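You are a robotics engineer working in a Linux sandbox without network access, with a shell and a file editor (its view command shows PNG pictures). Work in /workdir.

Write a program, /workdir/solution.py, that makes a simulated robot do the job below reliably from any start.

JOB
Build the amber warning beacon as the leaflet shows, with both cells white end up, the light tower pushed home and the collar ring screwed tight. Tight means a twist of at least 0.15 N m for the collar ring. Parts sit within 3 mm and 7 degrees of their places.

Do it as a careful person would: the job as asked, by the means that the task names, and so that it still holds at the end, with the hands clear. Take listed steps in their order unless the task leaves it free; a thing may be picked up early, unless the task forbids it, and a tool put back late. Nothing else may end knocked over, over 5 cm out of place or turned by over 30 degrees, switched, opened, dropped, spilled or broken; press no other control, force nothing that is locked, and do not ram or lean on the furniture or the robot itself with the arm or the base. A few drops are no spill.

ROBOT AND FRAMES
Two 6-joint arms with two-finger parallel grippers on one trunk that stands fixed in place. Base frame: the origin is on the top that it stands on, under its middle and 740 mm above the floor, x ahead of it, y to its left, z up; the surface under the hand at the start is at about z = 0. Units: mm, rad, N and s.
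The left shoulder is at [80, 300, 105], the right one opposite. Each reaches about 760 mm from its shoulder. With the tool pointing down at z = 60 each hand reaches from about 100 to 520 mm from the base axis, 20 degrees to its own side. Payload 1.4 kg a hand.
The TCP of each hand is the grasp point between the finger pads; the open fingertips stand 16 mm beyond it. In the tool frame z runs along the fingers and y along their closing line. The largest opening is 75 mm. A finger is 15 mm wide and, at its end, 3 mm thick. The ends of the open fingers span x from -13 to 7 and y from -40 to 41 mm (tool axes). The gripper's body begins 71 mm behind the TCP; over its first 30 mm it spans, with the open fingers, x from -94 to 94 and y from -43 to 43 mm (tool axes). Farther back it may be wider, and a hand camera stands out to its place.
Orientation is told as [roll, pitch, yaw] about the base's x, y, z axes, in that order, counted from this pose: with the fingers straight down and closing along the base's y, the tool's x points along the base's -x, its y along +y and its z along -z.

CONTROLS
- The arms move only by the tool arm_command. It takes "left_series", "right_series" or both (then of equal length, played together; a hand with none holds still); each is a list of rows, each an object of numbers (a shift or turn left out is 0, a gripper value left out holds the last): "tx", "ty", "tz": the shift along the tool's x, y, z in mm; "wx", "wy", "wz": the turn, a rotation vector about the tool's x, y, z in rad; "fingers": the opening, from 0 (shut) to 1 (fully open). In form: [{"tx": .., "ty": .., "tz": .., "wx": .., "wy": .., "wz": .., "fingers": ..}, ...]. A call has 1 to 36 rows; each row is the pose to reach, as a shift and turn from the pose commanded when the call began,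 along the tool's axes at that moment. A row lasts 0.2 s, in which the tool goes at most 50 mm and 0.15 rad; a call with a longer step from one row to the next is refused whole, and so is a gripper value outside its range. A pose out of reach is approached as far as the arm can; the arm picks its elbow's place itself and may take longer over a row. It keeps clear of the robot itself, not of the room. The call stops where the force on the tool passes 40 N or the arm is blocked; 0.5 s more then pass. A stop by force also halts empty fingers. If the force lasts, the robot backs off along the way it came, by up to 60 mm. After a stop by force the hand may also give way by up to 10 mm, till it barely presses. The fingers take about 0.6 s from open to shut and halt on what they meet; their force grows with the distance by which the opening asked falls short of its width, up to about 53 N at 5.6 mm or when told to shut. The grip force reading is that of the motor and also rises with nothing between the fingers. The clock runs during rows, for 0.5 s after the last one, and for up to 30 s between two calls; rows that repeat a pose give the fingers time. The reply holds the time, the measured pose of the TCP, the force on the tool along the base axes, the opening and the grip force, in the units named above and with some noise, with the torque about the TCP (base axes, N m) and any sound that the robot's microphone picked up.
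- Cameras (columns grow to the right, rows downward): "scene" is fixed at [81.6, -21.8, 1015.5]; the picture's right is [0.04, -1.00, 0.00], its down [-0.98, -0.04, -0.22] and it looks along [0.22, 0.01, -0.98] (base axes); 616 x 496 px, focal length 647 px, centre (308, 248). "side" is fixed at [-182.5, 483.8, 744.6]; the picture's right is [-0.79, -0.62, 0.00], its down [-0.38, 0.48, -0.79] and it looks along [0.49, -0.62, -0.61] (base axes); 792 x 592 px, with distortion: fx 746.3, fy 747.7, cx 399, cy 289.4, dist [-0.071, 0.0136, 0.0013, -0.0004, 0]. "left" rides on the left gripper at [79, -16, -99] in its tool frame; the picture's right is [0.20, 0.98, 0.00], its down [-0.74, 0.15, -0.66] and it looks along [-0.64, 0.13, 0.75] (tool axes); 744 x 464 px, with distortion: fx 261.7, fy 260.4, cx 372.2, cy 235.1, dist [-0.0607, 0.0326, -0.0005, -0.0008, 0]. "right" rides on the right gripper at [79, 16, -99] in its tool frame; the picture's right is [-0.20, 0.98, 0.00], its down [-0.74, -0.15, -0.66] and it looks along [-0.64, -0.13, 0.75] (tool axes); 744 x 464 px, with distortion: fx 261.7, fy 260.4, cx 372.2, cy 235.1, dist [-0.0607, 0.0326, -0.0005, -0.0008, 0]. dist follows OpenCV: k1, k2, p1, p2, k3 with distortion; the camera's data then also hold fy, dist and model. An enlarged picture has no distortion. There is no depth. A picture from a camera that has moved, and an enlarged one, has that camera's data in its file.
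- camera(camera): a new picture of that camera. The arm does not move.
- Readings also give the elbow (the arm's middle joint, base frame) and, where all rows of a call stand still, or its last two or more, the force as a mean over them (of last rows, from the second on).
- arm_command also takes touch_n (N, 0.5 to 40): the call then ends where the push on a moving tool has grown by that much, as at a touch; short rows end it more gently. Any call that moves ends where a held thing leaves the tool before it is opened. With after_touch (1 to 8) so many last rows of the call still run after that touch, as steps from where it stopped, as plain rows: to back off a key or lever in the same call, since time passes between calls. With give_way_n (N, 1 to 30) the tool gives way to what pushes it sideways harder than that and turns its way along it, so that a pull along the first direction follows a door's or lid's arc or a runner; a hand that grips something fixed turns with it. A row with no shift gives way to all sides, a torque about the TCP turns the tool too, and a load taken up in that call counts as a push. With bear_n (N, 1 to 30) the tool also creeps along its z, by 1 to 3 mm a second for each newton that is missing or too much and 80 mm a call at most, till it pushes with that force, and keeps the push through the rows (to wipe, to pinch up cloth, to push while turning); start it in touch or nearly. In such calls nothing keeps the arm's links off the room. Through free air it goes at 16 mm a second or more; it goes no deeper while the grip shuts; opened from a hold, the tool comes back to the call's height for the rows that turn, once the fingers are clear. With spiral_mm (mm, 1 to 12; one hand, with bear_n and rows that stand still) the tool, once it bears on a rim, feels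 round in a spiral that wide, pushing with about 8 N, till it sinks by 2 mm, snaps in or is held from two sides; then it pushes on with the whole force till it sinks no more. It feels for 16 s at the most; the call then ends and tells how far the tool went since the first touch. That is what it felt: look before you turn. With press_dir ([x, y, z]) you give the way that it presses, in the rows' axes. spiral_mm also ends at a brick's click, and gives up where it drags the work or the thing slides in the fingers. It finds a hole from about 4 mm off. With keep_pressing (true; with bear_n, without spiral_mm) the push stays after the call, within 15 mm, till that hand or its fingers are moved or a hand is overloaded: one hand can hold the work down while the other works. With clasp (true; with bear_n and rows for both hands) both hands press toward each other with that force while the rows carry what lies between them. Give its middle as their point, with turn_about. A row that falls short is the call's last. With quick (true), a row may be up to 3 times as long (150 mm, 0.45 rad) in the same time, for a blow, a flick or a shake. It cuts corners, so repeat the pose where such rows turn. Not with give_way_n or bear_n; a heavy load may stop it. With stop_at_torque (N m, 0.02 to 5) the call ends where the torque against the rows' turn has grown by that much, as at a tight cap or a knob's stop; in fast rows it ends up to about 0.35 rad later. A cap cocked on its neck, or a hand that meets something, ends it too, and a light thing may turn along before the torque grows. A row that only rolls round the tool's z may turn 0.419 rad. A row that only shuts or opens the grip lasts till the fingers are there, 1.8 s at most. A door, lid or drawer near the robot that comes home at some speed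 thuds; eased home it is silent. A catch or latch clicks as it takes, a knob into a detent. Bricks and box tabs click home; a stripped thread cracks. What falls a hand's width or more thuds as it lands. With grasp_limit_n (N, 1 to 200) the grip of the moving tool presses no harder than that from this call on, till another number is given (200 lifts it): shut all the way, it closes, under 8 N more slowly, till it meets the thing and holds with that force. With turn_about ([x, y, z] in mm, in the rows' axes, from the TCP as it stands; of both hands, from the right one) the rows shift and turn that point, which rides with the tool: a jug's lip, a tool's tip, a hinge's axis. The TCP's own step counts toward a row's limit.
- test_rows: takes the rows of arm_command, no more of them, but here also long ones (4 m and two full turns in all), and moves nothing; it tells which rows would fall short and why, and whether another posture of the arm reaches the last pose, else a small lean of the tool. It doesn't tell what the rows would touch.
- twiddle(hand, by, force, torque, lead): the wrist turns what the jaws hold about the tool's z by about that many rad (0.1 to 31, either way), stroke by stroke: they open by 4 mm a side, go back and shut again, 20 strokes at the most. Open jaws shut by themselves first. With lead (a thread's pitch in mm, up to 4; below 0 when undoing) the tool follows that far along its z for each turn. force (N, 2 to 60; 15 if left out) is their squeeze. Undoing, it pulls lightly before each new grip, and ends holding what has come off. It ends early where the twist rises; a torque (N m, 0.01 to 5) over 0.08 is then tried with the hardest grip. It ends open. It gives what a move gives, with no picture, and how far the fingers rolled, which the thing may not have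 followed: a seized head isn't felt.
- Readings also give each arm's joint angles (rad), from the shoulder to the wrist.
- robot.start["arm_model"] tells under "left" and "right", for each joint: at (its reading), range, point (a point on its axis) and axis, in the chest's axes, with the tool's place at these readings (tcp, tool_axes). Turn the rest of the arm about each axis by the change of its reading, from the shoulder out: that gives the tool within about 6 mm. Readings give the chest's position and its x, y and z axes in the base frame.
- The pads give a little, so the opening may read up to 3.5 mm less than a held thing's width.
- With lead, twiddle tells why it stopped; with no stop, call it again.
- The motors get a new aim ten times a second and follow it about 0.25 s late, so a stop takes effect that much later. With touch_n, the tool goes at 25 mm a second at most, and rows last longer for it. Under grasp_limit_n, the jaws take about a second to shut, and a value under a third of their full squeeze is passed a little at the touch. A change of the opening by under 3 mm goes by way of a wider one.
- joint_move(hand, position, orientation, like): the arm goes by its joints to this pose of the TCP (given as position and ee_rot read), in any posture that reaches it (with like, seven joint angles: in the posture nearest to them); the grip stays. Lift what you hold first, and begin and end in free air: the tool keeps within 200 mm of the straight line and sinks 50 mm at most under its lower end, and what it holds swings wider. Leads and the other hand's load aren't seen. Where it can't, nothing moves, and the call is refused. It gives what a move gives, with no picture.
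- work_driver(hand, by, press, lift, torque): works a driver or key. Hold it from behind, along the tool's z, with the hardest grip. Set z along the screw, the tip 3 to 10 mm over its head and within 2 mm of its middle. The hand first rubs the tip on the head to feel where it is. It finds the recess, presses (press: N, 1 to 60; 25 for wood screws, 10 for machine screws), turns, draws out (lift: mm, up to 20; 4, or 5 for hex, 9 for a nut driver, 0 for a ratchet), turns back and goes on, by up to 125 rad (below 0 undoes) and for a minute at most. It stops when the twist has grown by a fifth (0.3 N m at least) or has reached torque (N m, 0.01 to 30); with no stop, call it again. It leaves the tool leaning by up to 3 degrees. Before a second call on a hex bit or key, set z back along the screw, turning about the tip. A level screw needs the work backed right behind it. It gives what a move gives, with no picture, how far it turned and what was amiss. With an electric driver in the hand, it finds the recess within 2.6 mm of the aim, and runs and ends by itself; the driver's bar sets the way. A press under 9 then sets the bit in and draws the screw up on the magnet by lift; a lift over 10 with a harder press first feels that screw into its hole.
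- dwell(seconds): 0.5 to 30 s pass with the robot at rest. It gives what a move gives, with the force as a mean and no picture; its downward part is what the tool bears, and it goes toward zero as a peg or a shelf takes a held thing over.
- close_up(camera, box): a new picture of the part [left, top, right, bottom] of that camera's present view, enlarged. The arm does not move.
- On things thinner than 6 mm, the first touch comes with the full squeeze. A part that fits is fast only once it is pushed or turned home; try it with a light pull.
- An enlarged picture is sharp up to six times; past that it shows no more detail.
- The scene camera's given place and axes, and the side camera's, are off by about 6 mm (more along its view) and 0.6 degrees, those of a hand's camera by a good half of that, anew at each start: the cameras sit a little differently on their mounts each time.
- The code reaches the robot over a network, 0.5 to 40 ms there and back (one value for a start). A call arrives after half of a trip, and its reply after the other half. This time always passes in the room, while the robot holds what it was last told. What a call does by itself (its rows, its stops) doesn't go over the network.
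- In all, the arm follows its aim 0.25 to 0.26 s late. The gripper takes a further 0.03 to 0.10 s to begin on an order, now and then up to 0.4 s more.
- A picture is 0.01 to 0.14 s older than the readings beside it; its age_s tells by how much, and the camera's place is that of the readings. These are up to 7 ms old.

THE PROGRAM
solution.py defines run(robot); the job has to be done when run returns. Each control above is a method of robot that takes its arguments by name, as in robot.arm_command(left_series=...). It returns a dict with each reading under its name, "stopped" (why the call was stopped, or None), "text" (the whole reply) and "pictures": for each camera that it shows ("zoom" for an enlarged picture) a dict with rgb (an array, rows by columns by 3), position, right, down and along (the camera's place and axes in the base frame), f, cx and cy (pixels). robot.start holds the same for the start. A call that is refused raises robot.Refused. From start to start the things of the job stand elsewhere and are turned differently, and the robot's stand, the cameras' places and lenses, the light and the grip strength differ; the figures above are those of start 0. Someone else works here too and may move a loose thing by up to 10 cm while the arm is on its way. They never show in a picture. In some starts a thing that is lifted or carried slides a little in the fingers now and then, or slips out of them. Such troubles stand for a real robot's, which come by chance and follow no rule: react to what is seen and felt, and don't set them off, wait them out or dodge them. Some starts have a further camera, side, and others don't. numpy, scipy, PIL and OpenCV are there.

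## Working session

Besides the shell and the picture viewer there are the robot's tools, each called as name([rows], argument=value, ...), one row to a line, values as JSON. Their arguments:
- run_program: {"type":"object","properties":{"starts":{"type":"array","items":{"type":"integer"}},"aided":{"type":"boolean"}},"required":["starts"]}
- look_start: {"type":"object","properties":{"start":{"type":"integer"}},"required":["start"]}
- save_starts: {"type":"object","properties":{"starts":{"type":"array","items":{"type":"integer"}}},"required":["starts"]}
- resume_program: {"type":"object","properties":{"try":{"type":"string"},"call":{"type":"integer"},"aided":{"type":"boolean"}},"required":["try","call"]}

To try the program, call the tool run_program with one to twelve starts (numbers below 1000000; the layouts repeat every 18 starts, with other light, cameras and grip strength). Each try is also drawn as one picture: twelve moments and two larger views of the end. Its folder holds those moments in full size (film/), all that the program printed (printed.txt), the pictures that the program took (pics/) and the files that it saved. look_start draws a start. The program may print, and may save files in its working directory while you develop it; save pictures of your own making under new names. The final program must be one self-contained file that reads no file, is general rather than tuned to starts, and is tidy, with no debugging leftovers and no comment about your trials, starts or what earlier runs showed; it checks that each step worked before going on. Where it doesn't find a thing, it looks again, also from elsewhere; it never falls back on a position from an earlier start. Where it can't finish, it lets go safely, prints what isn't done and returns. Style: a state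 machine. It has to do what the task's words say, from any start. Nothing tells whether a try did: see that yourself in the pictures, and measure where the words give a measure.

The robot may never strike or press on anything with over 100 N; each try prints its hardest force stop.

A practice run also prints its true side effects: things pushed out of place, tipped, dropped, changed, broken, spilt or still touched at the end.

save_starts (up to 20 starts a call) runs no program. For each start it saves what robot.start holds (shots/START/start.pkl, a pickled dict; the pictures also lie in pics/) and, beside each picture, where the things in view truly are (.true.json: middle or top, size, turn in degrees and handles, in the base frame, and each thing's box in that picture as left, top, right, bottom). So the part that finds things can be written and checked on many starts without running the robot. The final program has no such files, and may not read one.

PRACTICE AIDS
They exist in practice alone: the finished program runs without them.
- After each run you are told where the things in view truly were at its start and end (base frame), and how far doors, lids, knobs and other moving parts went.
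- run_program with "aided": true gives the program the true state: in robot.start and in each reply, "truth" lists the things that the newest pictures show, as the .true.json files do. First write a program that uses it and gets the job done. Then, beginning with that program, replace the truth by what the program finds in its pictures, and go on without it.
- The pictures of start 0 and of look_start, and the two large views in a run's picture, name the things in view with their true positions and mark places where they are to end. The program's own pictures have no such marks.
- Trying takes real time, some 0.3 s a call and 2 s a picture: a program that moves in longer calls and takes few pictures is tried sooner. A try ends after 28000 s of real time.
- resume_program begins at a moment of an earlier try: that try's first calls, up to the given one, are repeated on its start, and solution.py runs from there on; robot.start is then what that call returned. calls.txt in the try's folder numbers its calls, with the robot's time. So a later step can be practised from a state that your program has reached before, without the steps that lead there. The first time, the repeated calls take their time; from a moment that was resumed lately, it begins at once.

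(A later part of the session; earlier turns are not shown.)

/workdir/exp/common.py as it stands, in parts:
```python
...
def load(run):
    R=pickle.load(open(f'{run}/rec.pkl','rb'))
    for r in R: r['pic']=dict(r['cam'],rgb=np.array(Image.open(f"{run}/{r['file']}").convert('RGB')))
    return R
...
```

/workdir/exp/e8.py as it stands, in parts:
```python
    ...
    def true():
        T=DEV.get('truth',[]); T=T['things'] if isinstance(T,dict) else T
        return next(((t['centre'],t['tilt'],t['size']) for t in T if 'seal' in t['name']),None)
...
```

```bash
cd /workdir && cat src/30_arm.py
```

```text
# ---------------------------------------------------------------- the arms

TOOL_DOWN = np.diag([-1.0, 1.0, -1.0])
UPPER_ARM, FOREARM, WRIST, HAND = 264.0, np.array([-60.0, 0, 245.0]), 74.0, np.array([44.0, 0, 166.2])
FULL_OPENING, FINGERTIP, MAX_ROWS, NO_LIMIT, MAX_LAG = 75.0, 16.0, 36, 200, 0.03
STIFFNESS = np.array([80.0, 80.0, 80.0, 10.0, 10.0, 10.0])
# Along a finger: z, the x of its slanting back edge, and its thickness. Its straight front edge is at x = 7.
FINGER_Z = np.array([-76, -62, -52, -45, -33, -10, 16.0])
FINGER_BACK = np.array([-96, -94, -64, -56, -45, -27.5, -4.7])
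FINGER_THICKNESS = np.array([27, 27, 24.5, 21.6, 16.7, 7.3, 2.9])
PEDESTAL = Tube(48, 0, 140)
# How far an arm may be off: six joint zeros, a shift and turn of its foot, a shift and turn of its tool.
ARM_ERRORS = np.r_[[3 * DEG] * 6, [15.0] * 3, [1.2 * DEG] * 3, [1.5] * 3, [0.4 * DEG] * 3]


class Fingers:
    """Both fingers at one opening, as a solid in the tool frame, grown by `margin`."""

    def __init__(self, opening, margin):
        self.opening, self.margin = opening, margin

    def distance(self, points):
        x, y, z = points[..., 0], np.abs(points[..., 1]) - self.opening / 2, points[..., 2]
        return np.max([x - 7, np.interp(z, FINGER_Z, FINGER_BACK) - x, -y, y - np.interp(z, FINGER_Z, FINGER_THICKNESS),
                       z - FINGERTIP], 0) - self.margin


def finger_shape(opening):
    edges = []
    for k in (-1, 1):
        def at(x, y, z):
            return x, k * (opening / 2 + y), z
        edges += [Line(at(7, 3.22, 14), at(7.2, 7.32, -9.5), "dark", (0, -k, 0)),
                  Line(at(7.2, 8.15, -12.5), at(7.5, 21.6, -45), "dark", (0, -k, 0)),
                  Line(at(5.5, 0, 15.7), at(-3.2, 0, 15.7), "dark", -UP), Line(at(7, 1, 16), at(7, 1.8, 16), "dark", -UP),
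                  Line(at(-6.2, 0, 14.3), at(-31, 0.86, -14), "dark", (1, 0, -0.5))]
    return Shape(edges, [Fingers(opening, -1.5)], np.pi)


@functools.lru_cache(None)
def hand_spheres(opening, side):
    """The gripper and its camera as rows of x, y, z and radius in the tool frame."""
    rows = []
    for z, k in itertools.product((16, 13, 10, 6, 2, -3, -10, -18, -26, -35, -45, -54, -62), (-1, 1)):
        back, thickness = np.interp(z, FINGER_Z, FINGER_BACK), np.interp(z, FINGER_Z, FINGER_THICKNESS)
        for x in np.linspace(back, 7, 2 + int((7 - back) / (3.0 if z > 0 else 9.0))):
            rows += [(x, k * (opening / 2 + y), z, 0) for y in (0, thickness)]
    wide = max(opening / 2 + 13, 30)
    rows += [(x, y, -85, 15) for x in np.linspace(-83, 0, 5) for y in np.linspace(-wide, wide, 5)]
    rows += [(-50, 0, -120, 44), (-44, 0, -160, 38), (87, 17 if side == "right" else -17, -108, 21)]
    rows += [(x, 0, -122, 16) for x in (5, 30, 55)]
    return np.array(rows, float)


def cross_matrix(v):
    return np.array([[0, -v[2], v[1]], [v[2], 0, -v[0]], [-v[1], v[0], 0]])


class Arm:
    """One arm. Joint angles are as read; poses are true ones, as far as `errors` is calibrated."""

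    def __init__(self, link, side):
        self.link, self.side = link, side
        start = link.reply
        model = start["arm_model"][side]
        self.foot = np.array(start["chest position"]) + [*model["point"][0][:2], 0]
        self.limits = np.array(model["range"])[[0, 1, 3, 4, 5, 6]]
        self.limits[4] -= np.pi / 2
        if side == "left":
            self.limits[0] = -self.limits[0, ::-1]
        self.errors = np.zeros(18)
        self.command, self.lag = self.reading, np.zeros(6)
        self.home = self.idle = self.joints
        self.picture = start["pictures"][side]
        self.mount = self.given_mount = inverse(self.reading) @ camera_pose(self.picture)
        self.held, self.calibrated, self.mount_fixes = None, False, []

    @property
    def reading(self):
        roll, pitch, yaw = self.link.reply[self.side + "_ee_rot"]
        turn = rot([0, 0, yaw]) @ rot([0, pitch, 0]) @ rot([roll, 0, 0])
        return frame(self.link.reply[self.side + "_position"], turn @ TOOL_DOWN)

    @property
    def joints(self):
        return self.solve(self.reading, strict=False)

    @property
    def opening(self):
        return self.link.reply[self.side + "_width"]

    @property
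    def grip_force(self):
        return self.link.reply[self.side + "_gripper_force"]

    @property
    def pose(self):
        return self.pose_at(self.joints)

    @property
    def camera(self):
        return self.pose @ self.mount

    @property
    def fingers(self):
        """The shape and pose of the fingers, which hide things from the hand's camera."""
        return Shape([], [Fingers(self.opening, 1.2)]), self.pose

    @property
    def handicap(self):
        """What it adds to the cost of a plan to use this arm."""
        return 0.0 if self.calibrated else 3.0

    def outline(self, q):
        """The arm at these joint angles, in a few spheres."""
        hand = hand_spheres(FULL_OPENING, self.side)[::4]
        return np.vstack([np.c_[apply(self.pose_at(q), hand[:, :3]), hand[:, 3] + 5], self.link_spheres(q)])

    def lookout(self, swing, radius):
        """The joint angles at which the hand points down from well above the table."""
        return self.solve(upright(self.foot * [1, 1, 0], swing * DEG) @ frame([radius, 0, 150], TOOL_DOWN))

    def chain(self, q):
        """The ideal arm: its tool pose, and each joint's axis and a point on it."""
        x, y = np.eye(3)[:2]
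        base = rot(UP * q[0])
        upper, fore, wrist = (base @ rot(y * angle) for angle in np.cumsum(q[1:4]))
        tool = wrist @ rot(x * q[4]) @ rot(UP * q[5])
        points = np.cumsum([self.foot, 20 * base[:, 0], UPPER_ARM * upper[:, 2], fore @ FOREARM, WRIST * wrist[:, 2],
                            0 * UP], 0)
        axes = np.array([UP, base[:, 1], base[:, 1], base[:, 1], wrist[:, 0], tool[:, 2]])
        return frame(points[5] + tool @ HAND, tool), axes, points

    def solve(self, pose, strict=True):
        """The ideal arm's joints for a tool pose; None where it is out of reach, if strict."""
        wrist = pose[:3, 3] - pose[:3, :3] @ HAND - self.foot
        swing = np.arctan2(wrist[1], wrist[0])
        local = rot(-UP * swing) @ pose[:3, :3]
        pitch = np.arctan2(local[0, 2], local[2, 2])
        out, high = np.hypot(*wrist[:2]) - 20 - WRIST * np.sin(pitch), wrist[2] - WRIST * np.cos(pitch)
        fore = norm(FOREARM)
        cosine = (out ** 2 + high ** 2 - UPPER_ARM ** 2 - fore ** 2) / (2 * UPPER_ARM * fore)
        if strict and abs(cosine) > 0.93:
            return None
        bend = np.arccos(np.clip(cosine, -1, 1))
        shoulder = np.arctan2(out, high) - np.arctan2(fore * np.sin(bend), UPPER_ARM + fore * np.cos(bend))
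        elbow = bend - np.arctan2(FOREARM[0], FOREARM[2])
        return np.array([swing, shoulder, elbow, wrapped(pitch - shoulder - elbow),
                         np.arcsin(np.clip(-local[1, 2], -1, 1)), np.arctan2(local[1, 0], local[1, 1])])

    def corrections(self):
        foot = nudged(frame(self.foot), self.errors[6:12]) @ frame(-self.foot)
        return foot, nudged(np.eye(4), self.errors[12:])

    def pose_at(self, q):
        foot, tool = self.corrections()
        return foot @ self.chain(q + self.errors[:6])[0] @ tool

    def joints_for(self, pose, margin=0.0):
        """The readings at which the tool truly has this pose, or None where that is beyond the arm."""
        foot, tool = self.corrections()
        true = self.solve(inverse(foot) @ pose @ inverse(tool))
        if true is None:
            return None
        q = true - self.errors[:6]
        return q if min(self.slack(q), self.slack(true)) >= margin else None

    def slack(self, q):
        return min((q - self.limits[:, 0]).min(), (self.limits[:, 1] - q).min())

    def error_jacobian(self, q, point):
        """How a point that rides with the tool is shifted and turned by each of the arm's errors."""
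        pose, axes, points = self.chain(q + self.errors[:6])
        blocks = [np.vstack([np.cross(axes, point - points).T, axes.T])]
        for turn, origin in ((np.eye(3), self.foot), (pose[:3, :3], pose[:3, 3])):
            blocks.append(np.block([[turn, -cross_matrix(point - origin) @ turn], [np.zeros((3, 3)), turn]]))
        return np.hstack(blocks)

    def link_spheres(self, q):
        """The upper arm, the elbow, the forearm and the wrist."""
        _, axes, points = self.chain(q + self.errors[:6])
        points = apply(self.corrections()[0], points)
        centres = [*np.linspace(points[1], points[2], 6)[1:], *np.linspace(points[2], points[3], 6)[1:],
                   (points[3] + points[4]) / 2 - 40 * axes[4], points[4] - 20 * axes[4], points[4] - 58 * axes[4]]
        return np.c_[centres, [42] * 4 + [64] + [42] * 4 + [52] + [42] * 3]

    def own_gap(self, q, opening):
        """The gap between the hand and the arm's own foot and upper arm, if these joint angles were the true ones."""
        pose, _, points = self.chain(q)
        spheres = hand_spheres(round(opening), self.side)
        centres, upper = apply(pose, spheres[:, :3]), np.linspace(points[1], points[2], 6)[1:5]
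        to_upper = np.linalg.norm(centres[:, None] - upper, axis=-1).min(1) - 34
        return float((np.minimum(to_upper, PEDESTAL.distance(centres - self.foot * [1, 1, 0])) - spheres[:, 3]).min())

    def effort(self, a, b, stride, swing):
        """How many rows it takes from one posture to another, at `stride` mm and `swing` rad a row."""
        poses = [self.chain(q)[0] for q in np.linspace(a, b, 5)]
        twists = np.array([twist_to(*pair) for pair in zip(poses, poses[1:])])
        return int(4 * max(np.linalg.norm(twists[:, :3], axis=1).max() / stride,
                           np.linalg.norm(twists[:, 3:], axis=1).max() / swing)) + 1

    @property
    def aim(self):
        """The posture that the arm was last told to take."""
        return self.solve(self.command, strict=False) + self.lag

    def play(self, path, fingers=None, adapt=True, **options):
        """Runs through these joint angles, a row each if it can, and tells why it was stopped, if it was. With
        `adapt`, most of what the arm falls short by is made up for in the next call."""
        path = [q for a, b in zip([self.aim, *path], path) for q in np.linspace(a, b, self.effort(a, b, 46, 0.14) + 1)[1:]]
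        for begin in range(0, len(path), MAX_ROWS):
            goals, rows = [self.chain(q - self.lag)[0] for q in path[begin:begin + MAX_ROWS]], []
            for goal in goals:
                step = inverse(self.command) @ goal
                rows.append(dict(zip(("tx", "ty", "tz", "wx", "wy", "wz"), map(float, (*step[:3, 3], *rotvec(step))))))
                if fingers is not None:
                    rows[-1]["fingers"] = float(np.clip(fingers / FULL_OPENING, 0, 1))
            reply = self.link.call("arm_command", **{self.side + "_series": rows}, **options)
            fell_short = "out of reach" in reply["text"]
            self.command = self.reading if reply["stopped"] or fell_short else goals[-1]
            if reply["stopped"] or "leant on" in reply["text"]:
                return reply["stopped"] or "it leant on something"
            if fell_short and np.abs(self.joints - path[:begin + MAX_ROWS][-1]).max() > 0.04:
                return "it fell short"
        if adapt and not fell_short:
            self.lag = np.clip(self.lag + 0.6 * np.clip(self.joints - path[-1], -0.02, 0.02), -MAX_LAG, MAX_LAG)
        return None

    def sweep(self, waypoints, fingers=None):
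        """Moves by the joints through these postures, at an easy pace."""
        path = [self.joints]
        for q in waypoints:
            path += list(np.linspace(path[-1], q, self.effort(path[-1], q, 30, 0.12) + 1)[1:])
        stopped = self.play(path[1:-1] + [path[-2] * 0.3 + path[-1] * 0.7, path[-1]], fingers)
        if stopped:
            raise Setback(f"the {self.side} arm did not get there: {stopped}")

    def straining(self, q, force, point, torque=0.0):
        """The aim at which the soft joints, held at `q`, push down on `point` and twist about the vertical."""
        _, axes, points = self.chain(q + self.errors[:6])
        levers = apply(inverse(self.corrections()[0]), point) - points
        return q + (np.cross(axes, levers) @ UP * -force / 1000 + axes @ UP * torque) / STIFFNESS

    def push(self, pose, force, point, rows=3):
        """Aims for a pose and, on top of that, pushes down on `point` with `force`."""
        q = self.joints_for(pose)
        if q is None or self.play([self.straining(q, force, point)] * rows, adapt=False):
            raise Setback(f"the {self.side} hand could not push")

    def line(self, goal, step):
        """The postures along a straight way to a pose, `step` mm apart."""
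        start = self.pose
        twist = twist_to(start, goal)
        count = int(max(norm(twist[:3]) / step, norm(twist[3:]) / 0.1)) + 1
        path = [self.joints_for(nudged(start, twist * (k + 1) / count)) for k in range(count)]
        if any(q is None for q in path):
            raise Setback(f"a pose is out of the {self.side} arm's reach")
        return path

    def glide(self, goal, step=12.0, tolerance=None, adapt=True):
        """Goes straight to a pose and, if a tolerance is given, corrects until it is that near. A thing that is only
        pinched, not held, may be reported as lost when it gives in the fingers; the move goes on then."""
        for _ in range(6):
            stopped = self.play(self.line(goal, step), adapt=adapt)
            if stopped and (self.held or "left the tool" not in stopped):
                raise Setback(f"the {self.side} hand did not get there: {stopped}")
            if not stopped and (tolerance is None or norm(twist_to(self.pose, goal)[:3]) < tolerance):
                return

    def stay(self, rows=1, fingers=None, **options):
        return self.play([self.aim] * rows, fingers, adapt=False, **options)

    def open_to(self, opening):
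        """Sets the fingers to an opening and waits for them."""
        for _ in range(3):
            if abs(self.opening - opening) > 1.2:
                self.stay(1, opening, grasp_limit_n=NO_LIMIT)

    def rise(self, height, step=12.0):
        """Draws the hand straight up, by as much of `height` as the arm can."""
        for share in (1.0, 0.75, 0.5, 0.25):
            goal = shifted(self.pose, UP * height * share)
            if self.joints_for(goal, DEG) is not None:
                return self.glide(goal, step)

    def snap(self, points, pad):
        """An enlarged picture of these points, with `pad` mm to spare around them."""
        wide = View(self.picture, self.camera)
        pixels, spare = wide.project(points), pad * wide.scale(points.mean(0))
        low, high = pixels.min(0) - spare, pixels.max(0) + spare
        size = wide.size * np.clip(((high - low) / wide.size).max(), 1 / 5.9, 1)
        corner = np.clip((low + high - size) / 2, 0, wide.size - size)
        return View(self.link.close_up(self.side, [*corner, *(corner + size)]), self.camera)

    def find_fingers(self):
        """Corrects the camera's place on the hand by where it sees the open fingers."""
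        shape, pose = finger_shape(self.opening), self.pose
        view = self.snap(apply(pose, shape.cloud[shape.cloud[:, 2] > -16]), 8)
        spread = np.r_[[5.0] * 3, [0.006] * 3]
        result = fit(view, shape, search(view, shape, pose, 9, 1.0)[0][1], spread, 3.0)
        result = fit(view, shape, result.pose, spread, 1.0)
        if result.quality > 0.55:
            self.mount_fixes.append(twist_to(self.given_mount, inverse(result.pose) @ self.camera))
            self.mount = nudged(self.given_mount, np.median(self.mount_fixes, 0))


class Link:
    """The way to the robot; keeps the newest readings."""

    def __init__(self, robot):
        self.robot, self.reply, self.sounds = robot, robot.start, []

    def call(self, control, **arguments):
        try:
            reply = getattr(self.robot, control)(**arguments)
        except self.robot.Refused as refusal:
            raise Setback(f"the robot refused a call: {refusal}") from refusal
        self.reply = {**self.reply, **reply}
        self.sounds += [line for line in reply["text"].splitlines() if line.startswith("heard")]
        return reply

    def close_up(self, camera, box):
        return self.call("close_up", camera=camera, box=[int(edge) for edge in box])["pictures"]["zoom"]

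    def camera(self, camera):
        return self.call("camera", camera=camera)["pictures"][camera]
```

```bash
cd /workdir && cat exp/dev.py; echo ------; cat exp/e12.py; echo -----; cat exp/r1.py; python - <<'E'
import json
d=json.load(open('shots/11/pics/'+[f for f in __import__('os').listdir('shots/11/pics') if f.endswith('scene.true.json')][0]))
print(json.dumps(d)[:900])
E
```

```text
# ---- practice hooks
import os, pickle, time, sys, traceback
from PIL import Image
np.set_printoptions(precision=2, suppress=True, linewidth=220)
LOG = open('log.txt', 'w'); DEV = dict(n=0, calls=0, t=0.0, views=[], link=None, rec=[])
os.makedirs('my', exist_ok=True)
class TooLong(Exception): pass
def log(*a): print('[%d %.0fs]' % (DEV['calls'], DEV['t']), *a, file=LOG, flush=True)
def tw(t): return '%s %s' % (np.asarray(t[:3]).round(2), (np.asarray(t[3:]) / DEG).round(1))
def ps(p): return '%s yaw %.1f tilt %.1f' % (p[:3, 3].round(1), yaw_of(p) / DEG, tilt_of(p) / DEG)
class Counting:
    def __init__(s, robot): s.robot = robot; s.start = robot.start; s.Refused = robot.Refused
    def __getattr__(s, name):
        f = getattr(s.robot, name)
        def call(**k):
            r = f(**k); DEV['calls'] += 1; DEV['t'] = r.get('time_s', DEV['t'])
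            if DEV['t'] > 1500: raise TooLong()
            if 'truth' in r: DEV['truth'] = r['truth']
            if name not in ('camera', 'close_up'):
                side = k.get('hand') or ('left' if 'left_series' in k else 'right')
                extra = {a: b for a, b in k.items() if not a.endswith('series')}
                txt = [l for l in r['text'].split('\n') if l and not l.startswith(('left_', 'right_', 'chest', 'time_s', 'truth', 'head pan')) and 'joints allow' not in l]
                log('  ', name[:3], side[0], len(k.get(side + '_series', [])), extra or '', 'F', r[side + '_force'], 'T', r[side + '_torque'], 'w', r[side + '_width'], r[side + '_gripper_force'], r['stopped'] or '', ' | '.join(txt)[:400])
            return r
        return call
def overlay(view, items, text):
    im = (255 * (view.rgb / 255) ** 0.7).astype(np.uint8).copy()
    for shape, pose, screens in items:
        view.screens = screens; t = Trace(view, shape, pose)
        if not len(t.chosen): continue
        sc = view.scale(pose[:3, 3]); g, s = find_edges(view, t, max(.3 * sc, 2))
        for p, gg, ss in zip(t.pixels, g, s):
            ok = abs(gg) < max(.22 * sc, 1.2) and ss > .12
            cv2.circle(im, tuple(int(round(v * 16)) for v in p), 18, (0, 255, 0) if ok else (255, 0, 255), -1, cv2.LINE_AA, 4)
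    cv2.putText(im, text, (4, im.shape[0] - 8), 0, .5, (255, 255, 0), 1, cv2.LINE_AA)
    return im
_find = find
def find(view, shape, pose, doubt):
    r = _find(view, shape, pose, doubt); kind = next((k for k, v in SHAPES.items() if v.edges[0] is shape.edges[0]), '?')
    DEV['views'].append((view, shape, r, list(view.screens), kind, pose, doubt))
    return r
_look = Hands.look
def look(self, arm, *parts, **k):
    DEV['views'] = []; q = arm.joints; tool = arm.pose; out = _look(self, arm, *parts, **k); V = DEV['views']
    name = '%03d_%s' % (DEV['calls'], '_'.join(p.kind for p in parts)); view = V[0][0]
    Image.fromarray(overlay(view, [(v[1], v[2].pose, v[3]) for v in V], name + ' ' + ' '.join('%.2f' % v[2].quality for v in V))).save('my/%s.jpg' % name, quality=85)
    DEV['rec'].append(dict(name=name, side=arm.side, q=q, tool=tool, opening=arm.opening, camera=view.pose, focal=view.focal, centre=view.centre, held=arm.held and arm.held.kind,
                           fits=[dict(kind=v[4], pose=v[2].pose, quality=v[2].quality, expected=v[5], doubt=v[6]) for v in V], world=[(p.kind, p.pose, p.fitted) for p in self.world.parts]))
    for v in V: log('look', v[4], 'q %.2f n %d' % (v[2].quality, v[2].count), 'moved', tw(twist_to(v[5], v[2].pose)), 'sd', np.sqrt(np.diag(v[6]))[:3].round(1), '->', ps(v[2].pose))
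    return out
Hands.look = look
def wrap(cls, name, show=None):
    f = getattr(cls, name)
    def g(self, *a, **k):
        log(name.upper(), *[getattr(x, 'kind', None) or getattr(x, 'side', None) or (x if isinstance(x, (int, float, str)) else '') for x in a])
        t0 = time.process_time(); r = f(self, *a, **k)
        if show: log(name, '=>', show(self, r), 'cpu %.1f' % (time.process_time() - t0))
        return r
    setattr(cls, name, g)
def dump(obj, tag):
    class P(pickle.Pickler):
        def persistent_id(s, o):
            if o is obj.hands.link: return ('link',)
            if isinstance(o, type) and o.__name__ in globals() and globals()[o.__name__] is o: return ('cls', o.__name__)
            if isinstance(o, Shape):
                for k, v in SHAPES.items():
                    if v is o: return ('shape', k)
    obj.saved_reply = {k: v for k, v in obj.hands.link.reply.items() if k != 'pictures'}
    keep = obj.survey.views, obj.survey.finds, obj.setback; obj.survey.views, obj.survey.finds, obj.setback = [], [], None
    with open('state_%d.pkl' % DEV['calls'], 'wb') as f: P(f).dump(obj)
    obj.survey.views, obj.survey.finds, obj.setback = keep
    log('STATE', DEV['calls'], tag)
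def undump(path, link):
    class U(pickle.Unpickler):
        def persistent_load(s, i): return link if i[0] == 'link' else globals()[i[1]] if i[0] == 'cls' else SHAPES[i[1]]
    DEV['calls'] = int(path.split('_')[-1][:-4])
    return U(open(path, 'rb')).load()
def shot(link, tag, P=None, half=40, cams=('side', 'scene')):
    for cam in cams:
        pic = link.camera(cam)
        if P is not None:
            v = View(pic); u = v.project(np.array(P, float)); h = max(half * v.scale(np.array(P, float)), v.size[1] / 12); w = h * v.size[0] / v.size[1]
            pic = link.close_up(cam, [u[0] - w, u[1] - h, u[0] + w, u[1] + h])
        Image.fromarray(pic['rgb']).save('my/%03d_%s_%s.png' % (DEV['calls'], tag, cam))
for n in ('pick', 'insert', 'align', 'put_down', 'inspect', 'calibrate', 'centre_seal', 'straddle'): wrap(Hands, n)
wrap(Hands, 'press_home', lambda s, r: r)
wrap(Arm, 'find_fingers', lambda s, r: (len(s.mount_fixes), s.mount_fixes and tw(s.mount_fixes[-1])))
wrap(Hands, 'unseat'); wrap(Planner, 'unseating', lambda s, r: showplan(r)); wrap(Hands, 'enter'); wrap(Hands, 'plug'); wrap(Hands, 'press_on')
def showplan(p): return p and (p.arm.side, np.round(p.grasp.family, 2).tolist(), 'skew %.0f' % (norm(twist_to(p.grasp.local, p.grasp.approach)[3:]) / DEG), p.release, p.spot is not None and ps(p.spot))
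wrap(Planner, 'direct', lambda s, r: (round(r[0], 2), showplan(r[1]))); wrap(Planner, 'staged', lambda s, r: showplan(r)); wrap(Planner, 'site', lambda s, r: showplan(r))
wrap(Screwing, 'height', lambda s, r: '%.1f turned %.0f' % (r, s.turned / DEG)); wrap(Screwing, 'tighten', lambda s, r: r)
_turn = Screwing.turn
def turn(self, yaws, press):
    r = _turn(self, yaws, press); log('turn %.0f press %.0f lag %.3f twist %.3f z %.1f' % (yaws[-1] / DEG, press, r, self.twist(r), self.arm.pose[2, 3])); return r
Screwing.turn = turn
_scan = Survey.scan
def scan(self, camera, wide, marked, thorough):
    t0 = time.process_time(); before = self.lost(); _scan(self, camera, wide, marked, thorough)
    if before: log('scan', camera, 'cpu %.0f' % (time.process_time() - t0), 'found', [(p.kind, *p.middle[:2].round().astype(int).tolist(), max([round(float(f[0]), 2) for f in self.finds if f[1] == p.kind and norm(middle_of(p.shape, f[2]) - p.middle) < 5], default=0)) for p in before if not p.lost], 'lost', [p.kind for p in self.world.parts if p.lost])
Survey.scan = scan
def state(name):
    f = getattr(Job, name)
    def g(self):
        if name in ('site', 'fetch', 'fit', 'screw', 'tighten', 'search', 'check', 'unseat', 'settle'): dump(self, name)
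        log('==', name.upper(), self.due and self.due.kind)
        try: return f(self)
        except Setback as e: log('!! SETBACK', name, e, '|', ' < '.join('%s:%d' % (fr.name, fr.lineno) for fr in traceback.extract_tb(e.__traceback__)[::-1][:4])); raise
    g.__name__ = name; setattr(Job, name, g)
for n in ('search', 'measure', 'site', 'fetch', 'set_aside', 'fit', 'check', 'screw', 'tighten', 'recover', 'finish', 'settle', 'unseat'): state(n)
_target = Hands.target
def target(self, arm, part):
    t = _target(self, arm, part); e = twist_to(t, part.pose); ax = unit((part.pose[:3, 3] - arm.camera[:3, 3]) * [1, 1, 0])
    log('  off %s away %.2f side %.2f h %.2f' % (part.kind, e[:3] @ ax, e[:3] @ np.cross(UP, ax), e[2]), (e[3:] / DEG).round(1)); return t
Hands.target = target
RESUME = None
def run(robot):
    try:
        if RESUME:
            job = undump(RESUME, Link(Counting(robot))); job.begin = job.decide
            job.hands.link.reply = {**job.saved_reply, **job.hands.link.reply}
        else: job = Job(Counting(robot))
        job.run()
    except Exception: log(traceback.format_exc()); print(traceback.format_exc()[-600:])
    pickle.dump(DEV['rec'], open('rec.pkl', 'wb')); log('END cpu %.0f' % time.process_time())
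------
def run(robot):
    job=Job(Counting(robot)); H=job.hands; W=job.world; arm=H.arms[0]; seal=W.part('seal'); link=H.link
    def depth():
        got,=H.look(arm,seal,astray=3)
        if got is None: raise Missing(seal)
        f=DEV['views'][-1][2]; loc=inverse(arm.pose)@f.pose
        pts=apply(loc,[[22.7*np.cos(a),22.7*np.sin(a),2] for a in np.arange(0,6.28,.02)]); p=pts[np.argmin(np.hypot(pts[:,0]-1,pts[:,1]))]
        return '%.1f/%.0f'%(16-p[2],tilt_of(f.pose)/DEG)
    def tour(here,c):
        path=[arm.joints]
        for k in range(2):
          for p in (shifted(upright(c,0.3)@frame(-c)@here,[0,45,45]),shifted(upright(c,-0.3)@frame(-c)@here,[0,-45,45]),shifted(here,UP*60),shifted(here,UP*15)):
            q=arm.joints_for(p)
            if q is not None: path+=list(np.linspace(path[-1],q,arm.effort(path[-1],q,30,0.12)+1)[1:])
        s=arm.play(path[1:])
        if s: raise Setback(s[:40])
    def fix():
        if seal.lost: job.survey.locate()
        if seal.rough: H.inspect(seal)
    def take(tips,force,toward=None):
        HANDLING['seal'].force=force; HANDLING['seal'].tips=tips; HANDLING['seal'].spare=14 if tips>0 else 11
        if toward is None: cost,_,g=H.planner.picks(seal,[arm])[0]
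        else:
            opts=[]
            for side in (-1,1):
                yaw=np.arctan2(toward[1],toward[0])-side*np.pi/2
                g=Grasp(seal,seal.pose[:3,3]+toward*SEAL_WALL+UP*tips,yaw,0,4.4,0,0)
                opts.append((H.planner.strain(arm,seal.pose@g.approach,g.opening,3,skip=[seal,W.holder]),g))
            cost,g=min(opts,key=first)
        if cost==np.inf: raise Setback('no grasp')
        H.pick(arm,seal,g)
    try:
        job.begin(); H.inspect(seal); job.survey.find_holder(seal); H.inspect(W.holder)
        for _ in range(4):
            try:
                fix()
                if seal.on_boss: p=H.planner.unseating(seal); H.unseat(p.arm,seal,p.grasp,p.spot)
            except Setback as e: log('RES unseat',e); job.setback=e; job.recover()
        hp=W.holder.pose; out_dir=unit((hp[:3,3]-arm.foot)*[1,1,0])
        edges=[(hp[:3,0],[103,0,16]),(hp[:3,1],[85,29,16]),(-hp[:3,1],[85,-29,16])]
        toward,local=min(edges,key=lambda e:abs(e[0]@out_dir))
        for mode in MODES:
            out=[str(mode)]
            try:
                fix()
                if mode[0]<0:
                    take(1.3,15); H.put_down(arm,upright(apply(W.holder.pose,local),yaw_of(seal.pose))); out.append('at %s'%apply(inverse(W.holder.pose),seal.pose[:3,3]).round(1))
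                take(*mode,toward if mode[0]<0 else None); t0=DEV['t']; out.append('w %.1f f %.0f'%(arm.opening,arm.grip_force)); out.append(depth())
                W.travel(arm,over(upright(apply(W.holder.pose,SLAB_SPOT),yaw_of(seal.pose)),15,seal)); here,c=arm.pose,seal.pose[:3,3]
                for k in range(12):
                    tour(here,c); out.append(depth())
                out.append('HELD %.0f s'%(DEV['t']-t0))
                H.put_down(arm,upright(apply(W.holder.pose,SLAB_SPOT)+UP*max(0,1.3-mode[0]),yaw_of(seal.pose))); seal.rest(seal.pose,ROUGH)
            except Setback as e:
                out.append('SETBACK %s at %.0f'%(e,DEV['t'])); job.setback=e
                try: job.recover()
                except Setback as e: out.append('AGAIN %s'%e)
                if arm.held:
                    try: job.set_aside()
                    except Setback as e: out.append('ASIDE %s'%e); job.setback=e; job.recover()
            log('RES',' '.join(out))
    except Exception: log(traceback.format_exc()); print(traceback.format_exc()[-300:])
MODES=[(1.3,200),(1.3,15),(1.3,35),(1.3,200),(1.3,15),(1.3,35)]
-----
RESUME='/workdir/runs/036_start146/state_308.pkl'
Hands.pinched=49.0
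_dec=Job.decide
def decide(self):
    if self.world.part('seal').fitted: shot(self.hands.link,'end',self.base.pose[:3,3]+[0,0,50],cams=('scene',)); return None
    return _dec(self)
Job.decide=decide
{"time_s": 0.0, "things": [{"name": "beacon base", "centre": [189.0, 53.0, 37.0], "size": [59.0, 59.0, 74.0], "yaw": -11.0, "tilt": 0, "foot_top_z": [0.0, 74.0], "box": [247, 282, 282, 321]}, {"name": "blue cell", "centre": [436.0, 44.0, 8.0], "size": [15.0, 15.0, 27.0], "yaw": -112.0, "tilt": 90, "foot_top_z": [-3.0, 18.0], "box": [274, 165, 288, 182]}, {"name": "blue cell", "centre": [233.0, -125.0, 14.0], "size": [15.0, 15.0, 27.0], "yaw": -174.0, "tilt": 0, "foot_top_z": [0.0, 27.0], "box": [365, 277, 376, 290]}, {"name": "round flasher board", "centre": [169.0, -106.0, 6.0], "size": [36.0, 36.0, 12.0], "yaw": -167.0, "tilt": 0, "foot_top_z": [0.0, 12.0], "box": [347, 310, 369, 332]}, {"name": "seal ring", "centre": [299.0, 57.0, 27.0], "size": [50.0, 50.0, 4.0], "yaw": 69.0, "tilt": 0, "foot_top_z": [25.0, 29.0], "box": [252, 225, 281, 252]}, {"name": "amber lens", "centre": [446.0,
```

```bash
cd /workdir && cat src/45_survey.py; cat src/20_vision.py
```

```text
# ---------------------------------------------------------------- finding things on the table

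TILE_SCALE, TILE_BORDER, PATCH = 1.8, 45.0, 48.0
SURE, LIKELY = 0.33, 0.14
LOOKOUTS = ((50, 260), (0, 170), (95, 190), (-35, 190))
# Large things are sought first, so that less of the table is left to search for the small ones.
SEARCH_ORDER = {"seal": 25, "base": 30, "collar": 29, "lens": 25, "board": 18, "cell": 9, "tower": 11}
POLE = np.array([(-0.12 * z, 0, z, 50 if z < 120 else 30) for z in range(0, 500, 25)])
WORK_AREA = (GRID[..., 0] > 0) & (GRID[..., 0] < 580) & (GRID[..., 1] < 400)


def surfaces(view):
    """Marks the pixels that show the green mat, and those that show something pale. The brightest things in a
    fixed camera's view are white, which tells its colour cast."""
    logs = np.log(cv2.GaussianBlur(view.rgb, (0, 0), 0.7) + 4)
    darkest = logs.min(-1)
    logs -= np.median(logs[darkest >= np.percentile(darkest, 96)], 0)
    green, blue, light = logs @ [-0.75, 1, -0.25], logs @ [0, -1, 1], logs.mean(-1)
    likely = (green >= np.percentile(green, 88)) & (light >= np.percentile(light, 15))
    green, light = green / np.median(green[likely]), light - np.median(light[likely])
    mat = (green > 0.5) & (light > -0.8) & (blue < 0.15)
    return mat, ~mat & (light > -0.5) & (green > -0.3) & (np.ptp(logs, axis=-1) < 0.25)


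def shadow_of(view, spheres):
    """Marks the pixels that these spheres cover."""
    image = np.zeros(view.size[::-1], np.uint8)
    for centre, radius in zip(spheres[:, :3], spheres[:, 3]):
        if apply(inverse(view.pose), centre)[2] > 2 * radius:
            cv2.circle(image, view.project(centre).astype(int).tolist(), int(radius * view.scale(centre)) + 1, 1, -1)
    return image > 0


def on_grid(view, mask):
    """A mask of pixels as it falls on the table's grid."""
    pixels = view.project(GRID)
    return (view.read(mask.astype(np.float32), pixels) > 0.5) & view.holds(pixels, 1)


def block(*sides):
    return np.ones([int(side / CELL) | 1 for side in sides], bool)


def covered_by(view, part, spare):
    """Marks the cells that a part covers in a view, with `spare` mm around them."""
    image = np.zeros(view.size[::-1], np.uint8)
    points = np.vstack([part.points, part.points * [1, 1, 0]])
    cv2.fillConvexPoly(image, cv2.convexHull(view.project(points).astype(np.int32)), 1)
    return ndimage.binary_dilation(on_grid(view, image), block(2 * spare, 2 * spare))


def patches(marked):
    """The middles of the squares of the work area in which cells are marked."""
    marked = ndimage.binary_fill_holes(ndimage.binary_opening(marked, np.ones((2, 2)))) & WORK_AREA
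    squares = np.unique(np.floor(GRID[marked] / PATCH), axis=0)
    return (squares + [0.5, 0.5, 0]) * PATCH


def tiles(view, places):
    """Boxes in a view whose enlarged pictures show all of these places, each with the places that it serves."""
    pixels, scales = view.project(places + 15 * UP), np.array([view.scale(place) for place in places])
    waiting = view.holds(pixels) & (scales > TILE_SCALE / 6)
    while waiting.any():
        scale = np.median(scales[waiting])
        size, border = view.size * np.clip(scale / TILE_SCALE, 1 / 5.9, 1), TILE_BORDER * scale
        corners = np.array(list(itertools.product(*pixels[waiting].T))) - border
        offsets = pixels - corners[:, None]
        served = ((offsets > border - 1) & (offsets < np.maximum(size - border, border + 1))).all(-1) & waiting
        served = served[served.sum(1).argmax()]
        corner = np.clip((pixels[served].min(0) + pixels[served].max(0) - size) / 2, 0, view.size - size)
        yield [*corner, *(corner + size)], places[served]
        waiting &= ~served


def posed(shape, posture, place, yaw):
    """The pose of a thing that rests in a posture with its middle over a place."""
    return upright(place, yaw) @ shifted(posture, -middle_of(shape, posture))


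def detect(view, shape, posture, places, radius, step=30 * DEG):
    """The best fits of a thing in one posture within `radius` of these places, as (merit, pose)."""
    period = 2 * np.pi if tilt_of(posture) > 1 else shape.period
    yaws, spread, found = np.arange(0, max(period, step / 2), step), ROUGH * [0.3, 0.3, 3, 1, 1, 0.2], []
    for place in places:
        tries = [peak for yaw in yaws for peak in search(view, shape, posed(shape, posture, place, yaw), radius, 2.0)]
        found += sorted(tries, key=first, reverse=True)[:3]
    for score, pose in sorted(found, key=first, reverse=True)[:10]:
        if score > 0.25:
            result = fit(view, shape, fit(view, shape, pose, spread, 2.5).pose, spread, 1.2)
            yield result.quality * search(view, shape, result.pose, 0, 1.1)[0][0], levelled(pose, result.pose)


def levelled(resting, seen):
    """A resting pose, shifted and turned on the level to where a thing was seen."""
    return nudged(resting, twist_to(resting, seen) * [1, 1, 0, 0, 0, 1])


class Chart:
    """What the fixed cameras have shown of each cell of the table: bare mat, something pale, or anything else."""

    def __init__(self, arms):
        self.arms = arms
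        self.bare, self.pale, self.seen, self.explained = np.zeros((4, *GRID.shape[:2]), bool)

    def enter(self, view):
        """Enters a camera's whole view; gives the cells that the robot does not hide in it, and the bare ones."""
        feet = [[*arm.foot[:2], z, 50] for arm in self.arms for z in (30, 70, 110)]
        robot = np.vstack([POLE, feet, *(arm.outline(arm.joints) + [0, 0, 0, 16] for arm in self.arms)])
        clear = on_grid(view, ~shadow_of(view, robot))
        for arm in self.arms:
            clear &= FOOT_PLATE.distance(GRID - arm.foot * [1, 1, 0]) > 16
        bare, pale = (on_grid(view, mask) & clear for mask in surfaces(view))
        self.bare, self.pale, self.seen = self.bare | bare, self.pale | pale, self.seen | clear
        return clear, bare

    def beyond(self):
        """Marks the cells behind the line along which the mat ends in pale paper or wall."""
        x, y = GRID[:, 0, 0], GRID[0, :, 1]
        bare = ndimage.binary_opening(self.bare, block(8, 8))

        def share(mask, start, length):
            return np.mean([np.roll(mask, -k, 0) for k in range(int(start / CELL), int((start + length) / CELL))], 0)

        ends = (share(bare, -12, 12) > 0.6) & (share(bare, 0, 90) == 0) & (share(self.pale, 0, 20) > 0.3)
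        ends &= ((x > 300) & (x < x[-1] - 90))[:, None]
        known = ends.any(0) | bare[x > x[-1] - 110].any(0)
        known &= ndimage.uniform_filter1d(known.astype(float), 15) > 0.4
        if not known.any():
            return GRID[..., 0] > np.max(x[bare.any(1)], initial=400)
        limits = np.where(ends.any(0), x[ends.argmax(0)], x[-1] - 90)[known]
        limits = ndimage.median_filter(limits, 41, mode="nearest")
        sides = np.clip(np.searchsorted(y[known], y) + [[-1], [0]], 0, len(limits) - 1)
        return GRID[..., 0] >= ndimage.minimum_filter1d(limits[sides].min(0), 7)

    def wall(self):
        """How far to the right the mat is seen to reach."""
        bare = ndimage.binary_opening(self.bare & (GRID[..., 0] < 480), block(20, 20))
        return np.percentile(GRID[0, bare.argmax(1)[bare.any(1)], 1], 25) if bare.any() else -440.0

    def clutter(self):
        """Marks the cells that are covered by something other than the things of the job."""
        return ndimage.binary_opening(self.seen & ~self.bare & ~self.explained & self.table(), block(12, 12))

    def table(self):
        return ~self.beyond() & (GRID[..., 1] > self.wall() + 20) & (GRID[..., 0] > 0)


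class Survey:
    """Finds things anywhere on the table, and charts what else is there."""

    def __init__(self, link, world):
        self.link, self.world, self.chart = link, world, Chart(world.arms)
        self.cameras = [camera for camera in ("scene", "side") if camera in link.reply["pictures"]]
        self.refuted, self.finds, self.views = [], [], []

    def locate(self):
        """Looks for the lost things with the arm in one posture after another, until all are found. The first
        round uses the camera overhead, the second one the others."""
        arm, self.finds, self.views = self.world.arms[0], [], []
        open_cells = WORK_AREA.copy()
        for number, lookout in enumerate([None, *LOOKOUTS, *LOOKOUTS]):
            if lookout and not self.go(arm, arm.lookout(*lookout)):
                continue
            late = number > len(LOOKOUTS)
            for camera in self.cameras:
                wide = View(self.link.camera(camera))
                clear, bare = self.chart.enter(wide)
                self.views.append(wide)
                if camera == "scene":
                    open_cells &= ~bare
                if (camera == "scene") != late:
                    self.scan(camera, wide, clear & ~bare, thorough=late)
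            if late:
                self.scan(arm.side, View(self.link.camera(arm.side), arm.camera), open_cells, thorough=True)
            self.fence()
            if number and not self.lost():
                return
        self.assign(LIKELY)
        self.fence()

    def lost(self):
        return [part for part in self.world.parts if part.lost and part is not self.world.holder]

    def known(self):
        return [part for part in self.world.parts if not part.lost and not carried_by(part, self.lost())]

    def go(self, arm, q):
        load = arm.held and (arm.held.shape, arm.held.local)
        if self.world.room(arm, q, arm.opening, load) < 10:
            return False
        self.world.travel(arm, q)
        return True

    def scan(self, camera, wide, marked, thorough):
        """Searches the marked cells in enlarged pictures of one camera."""
        marked = marked & self.chart.table()

        def unexplained():
            known = [part for part in self.known() if not thorough and part is not self.world.holder]
            return patches(marked & ~np.any([covered_by(wide, part, 6) for part in known] or [False], 0))

        if not self.lost():
            return
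        zooms = [(View(self.link.close_up(camera, box), wide.pose), places) for box, places in tiles(wide, unexplained())]
        for kind in SEARCH_ORDER:
            for posture in POSTURES[kind][:None if thorough else 2]:
                if any(part.kind == kind for part in self.lost()):
                    left, shape = unexplained().tolist(), self.world.figure(self.world.part(kind))
                    for view, places in zooms:
                        places = [place for place in places if place.tolist() in left]
                        self.finds += [(merit, kind, pose, view)
                                       for merit, pose in detect(view, shape, posture, places, 0.72 * PATCH)]
                    self.assign(SURE)

    def assign(self, least):
        """Takes the best finds for the lost things, unless something else is known to be there."""
        for merit, kind, pose, view in sorted(self.finds, key=first, reverse=True):
            part, place = next((part for part in self.lost() if part.kind == kind), None), middle_of(SHAPES[kind], pose)
            taken = [(other.middle, max(SEARCH_ORDER[kind], SEARCH_ORDER[other.kind]) + 14 * (other.kind == kind))
                     for other in self.world.parts if other.mark and not other.lost and other is not self.world.holder]
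            taken += [(spot, 20) for refuted_kind, spot in self.refuted if refuted_kind == kind]
            if part and merit >= least and all(norm(place - spot) > gap for spot, gap in taken):
                part.rest(pose, ROUGH)

    def find_holder(self, seal):
        """Finds the holder under the seal ring, with the camera of the hand that is over it."""
        arm, holder = min(self.world.arms, key=lambda arm: norm(arm.pose[:3, 3] - seal.middle)), self.world.holder
        view = View(self.link.camera(arm.side), arm.camera, [arm.fingers, (seal.shape, seal.pose)])
        merit, pose = max(detect(view, holder.shape, frame(), [seal.middle], 6, 3 * DEG), key=first, default=(0, None))
        if merit > SURE:
            holder.rest(pose, ROUGH * [1, 1, 1, 1, 1, 0.04])
            self.fence()

    def fence(self):
        """Tells the world what to keep away from: the leaflets, the wall, and other things on the table."""
        for view, part in itertools.product(self.views, self.known()):
            self.chart.explained |= covered_by(view, part, 14)
        self.world.obstacles = [Obstacle([Relief(self.chart.beyond(), 270, 22 * DEG)], margin=8),
                                Obstacle([Box((-900, -2000, 0), (1500, self.chart.wall(), 1500))], margin=15),
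                                Obstacle([Relief(self.chart.clutter(), 75 if self.lost() else 50)], margin=4)]
# ---------------------------------------------------------------- pictures and fitting

RAY_STEPS = np.r_[np.arange(0.6, 6, 0.6), np.arange(6, 36, 1.2), np.arange(36, 108, 3.0), np.arange(108, 220, 6.0)]
TURN_STEP = 12 * DEG
CUE_WEIGHTS = np.array(list(CUES.values()), np.float32)


def camera_pose(picture):
    axes = np.array([picture["right"], picture["down"], picture["along"]], float).T
    return frame(picture["position"], orthonormal(axes))


class View:
    """A picture with the pose of its camera and the things, as (shape, pose), that may hide others in it."""

    def __init__(self, picture, pose=None, screens=()):
        self.rgb = picture["rgb"].astype(np.float32)
        self.logs = np.log(cv2.GaussianBlur(self.rgb, (0, 0), 1.0) + 12)
        self.size = np.array(self.rgb.shape[1::-1])
        self.pose = camera_pose(picture) if pose is None else pose
        self.focal = np.array([picture["f"], picture.get("fy", picture["f"])], float)
        self.centre = np.array([picture["cx"], picture["cy"]], float) - 0.5
        self.dist = np.array(picture.get("dist", np.zeros(5)), float)
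        self.screens = list(screens)

    @property
    def eye(self):
        return self.pose[:3, 3]

    def project(self, points):
        local = apply(inverse(self.pose), points)
        flat = np.clip(local[..., :2] / np.maximum(local[..., 2:], 1e-3), -3, 3)
        square = (flat ** 2).sum(-1, keepdims=True)
        return flat * (1 + self.dist[0] * square + self.dist[1] * square ** 2) * self.focal + self.centre

    def on_plane(self, pixels, z):
        seen = flat = (np.asarray(pixels, float) - self.centre) / self.focal
        for _ in range(6):
            square = (flat ** 2).sum(-1, keepdims=True)
            flat = seen / (1 + self.dist[0] * square + self.dist[1] * square ** 2)
        rays = np.concatenate([flat, np.ones_like(flat[..., :1])], -1) @ self.pose[:3, :3].T
        return self.eye + rays * (z - self.eye[2]) / np.minimum(rays[..., 2:], -1e-3)

    def scale(self, point):
        """Pixels per mm at a point."""
        return self.focal[0] / max(apply(inverse(self.pose), point)[2], 1.0)

    def holds(self, pixels, margin=3):
        return ((pixels > margin) & (pixels < self.size - 1 - margin)).all(-1)

    def hidden(self, points, screens):
        rays = points[:, None] + RAY_STEPS[:, None] * unit(self.eye - points)[:, None]
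        covered = np.zeros(len(points), bool)
        for shape, pose in screens:
            covered |= (shape.distance(apply(inverse(pose), rays)) < -0.12).any(1)
        return covered

    def read(self, image, pixels):
        pixels = pixels.astype(np.float32)
        return cv2.remap(image, pixels[..., 0], pixels[..., 1], cv2.INTER_LINEAR, borderMode=cv2.BORDER_REPLICATE)


class Trace:
    """The points of a shape's edges that a view shows, with their places and normals in the picture."""

    def __init__(self, view, shape, pose, chosen=None):
        points, tangents, sides, keep = shape.sample(apply(inverse(pose), view.eye))
        points = apply(pose, points)
        if chosen is None:
            chosen = np.flatnonzero(keep)
            chosen = chosen[~view.hidden(points[chosen], [(shape, pose)] + view.screens)]
        self.chosen, self.points, self.cues = chosen, points[chosen], shape.cues[chosen]
        self.pixels = view.project(self.points)
        ahead = unit(view.project(self.points + 0.1 * tangents[chosen] @ pose[:3, :3].T) - self.pixels)
        inward = view.project(self.points + 0.1 * unit(sides[chosen]) @ pose[:3, :3].T) - self.pixels
        normals = ahead[:, ::-1] * [1, -1]
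        self.normals = normals * np.sign((normals * inward).sum(1))[:, None]


def find_edges(view, trace, reach):
    """For each traced point: how far along its normal the picture's edge lies, and how strong that edge is."""
    half = int(np.ceil(reach)) + 4
    offsets = np.arange(-half, half + 1)
    along = trace.normals[:, ::-1] * [1, -1]
    pixels = trace.pixels[:, None] + offsets[:, None] * trace.normals[:, None]
    colours = np.mean([view.read(view.rgb, pixels + k * along[:, None]) for k in (-2, -1, 0, 1, 2)], 0)
    signal = (np.log(colours + 12) * CUE_WEIGHTS[trace.cues][:, None]).sum(-1)
    rise = 3 * ndimage.gaussian_filter1d(signal, 1.2, axis=1, order=1, mode="nearest")
    peaks = (rise >= np.roll(rise, 1, 1)) & (rise >= np.roll(rise, -1, 1)) & (np.abs(offsets) <= half - 4)
    merit = np.where(peaks, np.tanh(rise / 0.4), -1) * np.exp(-(offsets / reach) ** 2)
    best, rows = merit.argmax(1).clip(4, 2 * half - 4), np.arange(len(merit))
    window = colours[rows[:, None], best[:, None] + np.arange(-4, 5)]
    step = window[:, 6] - window[:, 2]
    slopes = np.maximum((np.diff(window, axis=1) * step[:, None]).sum(-1), 0) ** 2
    slopes *= [0.2, 0.8, 1, 1, 1, 1, 0.8, 0.2]
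    fine = (slopes * np.arange(-3.5, 4)).sum(1) / np.maximum(slopes.sum(1), 1e-6)
    strength = np.where(merit[rows, best] > 0, rise[rows, best], 0) * view.holds(trace.pixels)
    return offsets[best] + fine, strength


class Fit:
    """A fitted pose, the share of edge points that were met, and the pose's information matrix."""

    def __init__(self, pose, quality=0.0, count=0, information=None):
        self.pose, self.quality, self.count = pose, quality, count
        self.information = np.zeros((6, 6)) if information is None else information


def fit(view, shape, pose, spread, reach=2.0):
    """Draws a shape's edges onto those of the picture. `spread` tells how well the pose is known: six
    deviations (shift and turn, base axes) or their covariance; `reach` is the first search range in mm."""
    spread = np.asarray(spread, float)
    prior = np.diag(1 / spread ** 2) if spread.ndim == 1 else np.linalg.inv(spread)
    if not shape.period:
        prior[3:, 3:] += 1e6 * np.outer(pose[:3, 2], pose[:3, 2])
    scale, start, chosen = view.scale(pose[:3, 3]), pose, None
    ranges = np.geomspace(max(reach * scale, 2.5), max(0.3 * scale, 2.0), 7)
    for turn, span in enumerate(ranges):
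        trace = Trace(view, shape, pose, None if turn in (0, 3) else chosen)
        chosen = trace.chosen
        if len(chosen) < 8:
            return Fit(start)
        gaps, strength = find_edges(view, trace, span)
        arms = trace.points - pose[:3, 3]
        moves = [np.broadcast_to(axis, arms.shape) for axis in np.eye(3)] + [np.cross(axis, arms) for axis in np.eye(3)]
        jacobian = np.stack([((view.project(trace.points + 1e-3 * move) - trace.pixels) * trace.normals).sum(1) / 1e-3
                             for move in moves], 1)
        trust = np.clip((strength - 0.05) / 0.25, 0, 1)
        twist, drift = np.zeros(6), twist_to(start, pose)
        for width in np.geomspace(span, max(span / 4, 0.9), 5):
            weights = trust / (1 + ((gaps - jacobian @ twist) / width) ** 2) ** 2 / (2 * width) ** 2
            information = (jacobian.T * weights) @ jacobian
            twist = np.linalg.solve(information + prior, (jacobian.T * weights) @ gaps - prior @ drift)
        pose = nudged(pose, twist)
    met = (np.abs(gaps - jacobian @ twist) < max(0.22 * scale, 1.2)) & (strength > 0.12)
    shown = view.holds(trace.pixels)
    return Fit(pose, met.sum() / max(shown.sum(), 0.5 * len(shown), 24), int(met.sum()), information)


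def search(view, shape, pose, radius, grain=1.5):
    """Slides a shape over the picture, by up to `radius` mm on the level; gives the best few (score, pose)."""
    trace = Trace(view, shape, pose)
    if len(trace.chosen) < 8:
        return [(-1.0, pose)]
    centre = trace.points.mean(0)
    scale = view.scale(centre)
    gap = max(grain * scale * 0.8, 1.0)
    steps = np.arange(-np.ceil(radius / grain), np.ceil(radius / grain) + 1) * grain
    shifts = np.array([(x, y, 0) for x in steps for y in steps if np.hypot(x, y) <= radius + 1e-6])
    slides = view.project(centre + shifts) - view.project(centre)
    some = slice(None, None, max(1, len(trace.chosen) // 110))
    pixels, normals = trace.pixels[some] + slides[:, None], gap * trace.normals[some]
    contrast = view.read(view.logs, pixels + normals) - view.read(view.logs, pixels - normals)
    scores = (np.tanh((contrast * CUE_WEIGHTS[trace.cues[some]]).sum(-1) / 0.5) * view.holds(pixels)).mean(1)
    peaks = []
    while len(peaks) < 3 and scores.max() > -1:
        best = shifts[scores.argmax()]
        peaks.append((float(scores.max()), shifted(pose, best)))
        scores[np.linalg.norm(shifts - best, axis=1) < 2.1 * grain] = -1
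    return peaks


def find(view, shape, pose, doubt):
    """Searches for a shape as far from `pose` as the covariance `doubt` allows, and fits it."""
    radius = 3 * np.sqrt(max(doubt[0, 0], doubt[1, 1]))
    period = 2 * np.pi if tilt_of(pose) > 1 else shape.period
    counts = np.minimum([2, 2, 3] * np.sqrt(np.diag(doubt)[3:]), [0.5, 0.5, period / 2]) // TURN_STEP
    rolls, pitches, yaws = (np.arange(-count, count + 1) * TURN_STEP for count in counts)
    turns = {*itertools.product(rolls, pitches, [0.0]), *itertools.product([0.0], [0.0], yaws)}
    guesses = [nudged(pose, np.r_[0, 0, 0, turn]) for turn in sorted(turns)]
    found = [peak for guess in guesses for peak in search(view, shape, guess, radius, np.clip(radius / 10, 0.8, 2.5))]
    guesses = [guess for _, guess in sorted(found, key=first, reverse=True)[:1 + int(min(radius / 4, 4))]] + [pose]
    guesses = [fit(view, shape, guess, doubt, np.clip(radius / 5, 1.5, 3)).pose for guess in guesses]
    return max((fit(view, shape, guess, doubt, 1.0) for guess in guesses), key=lambda result: result.quality)
```

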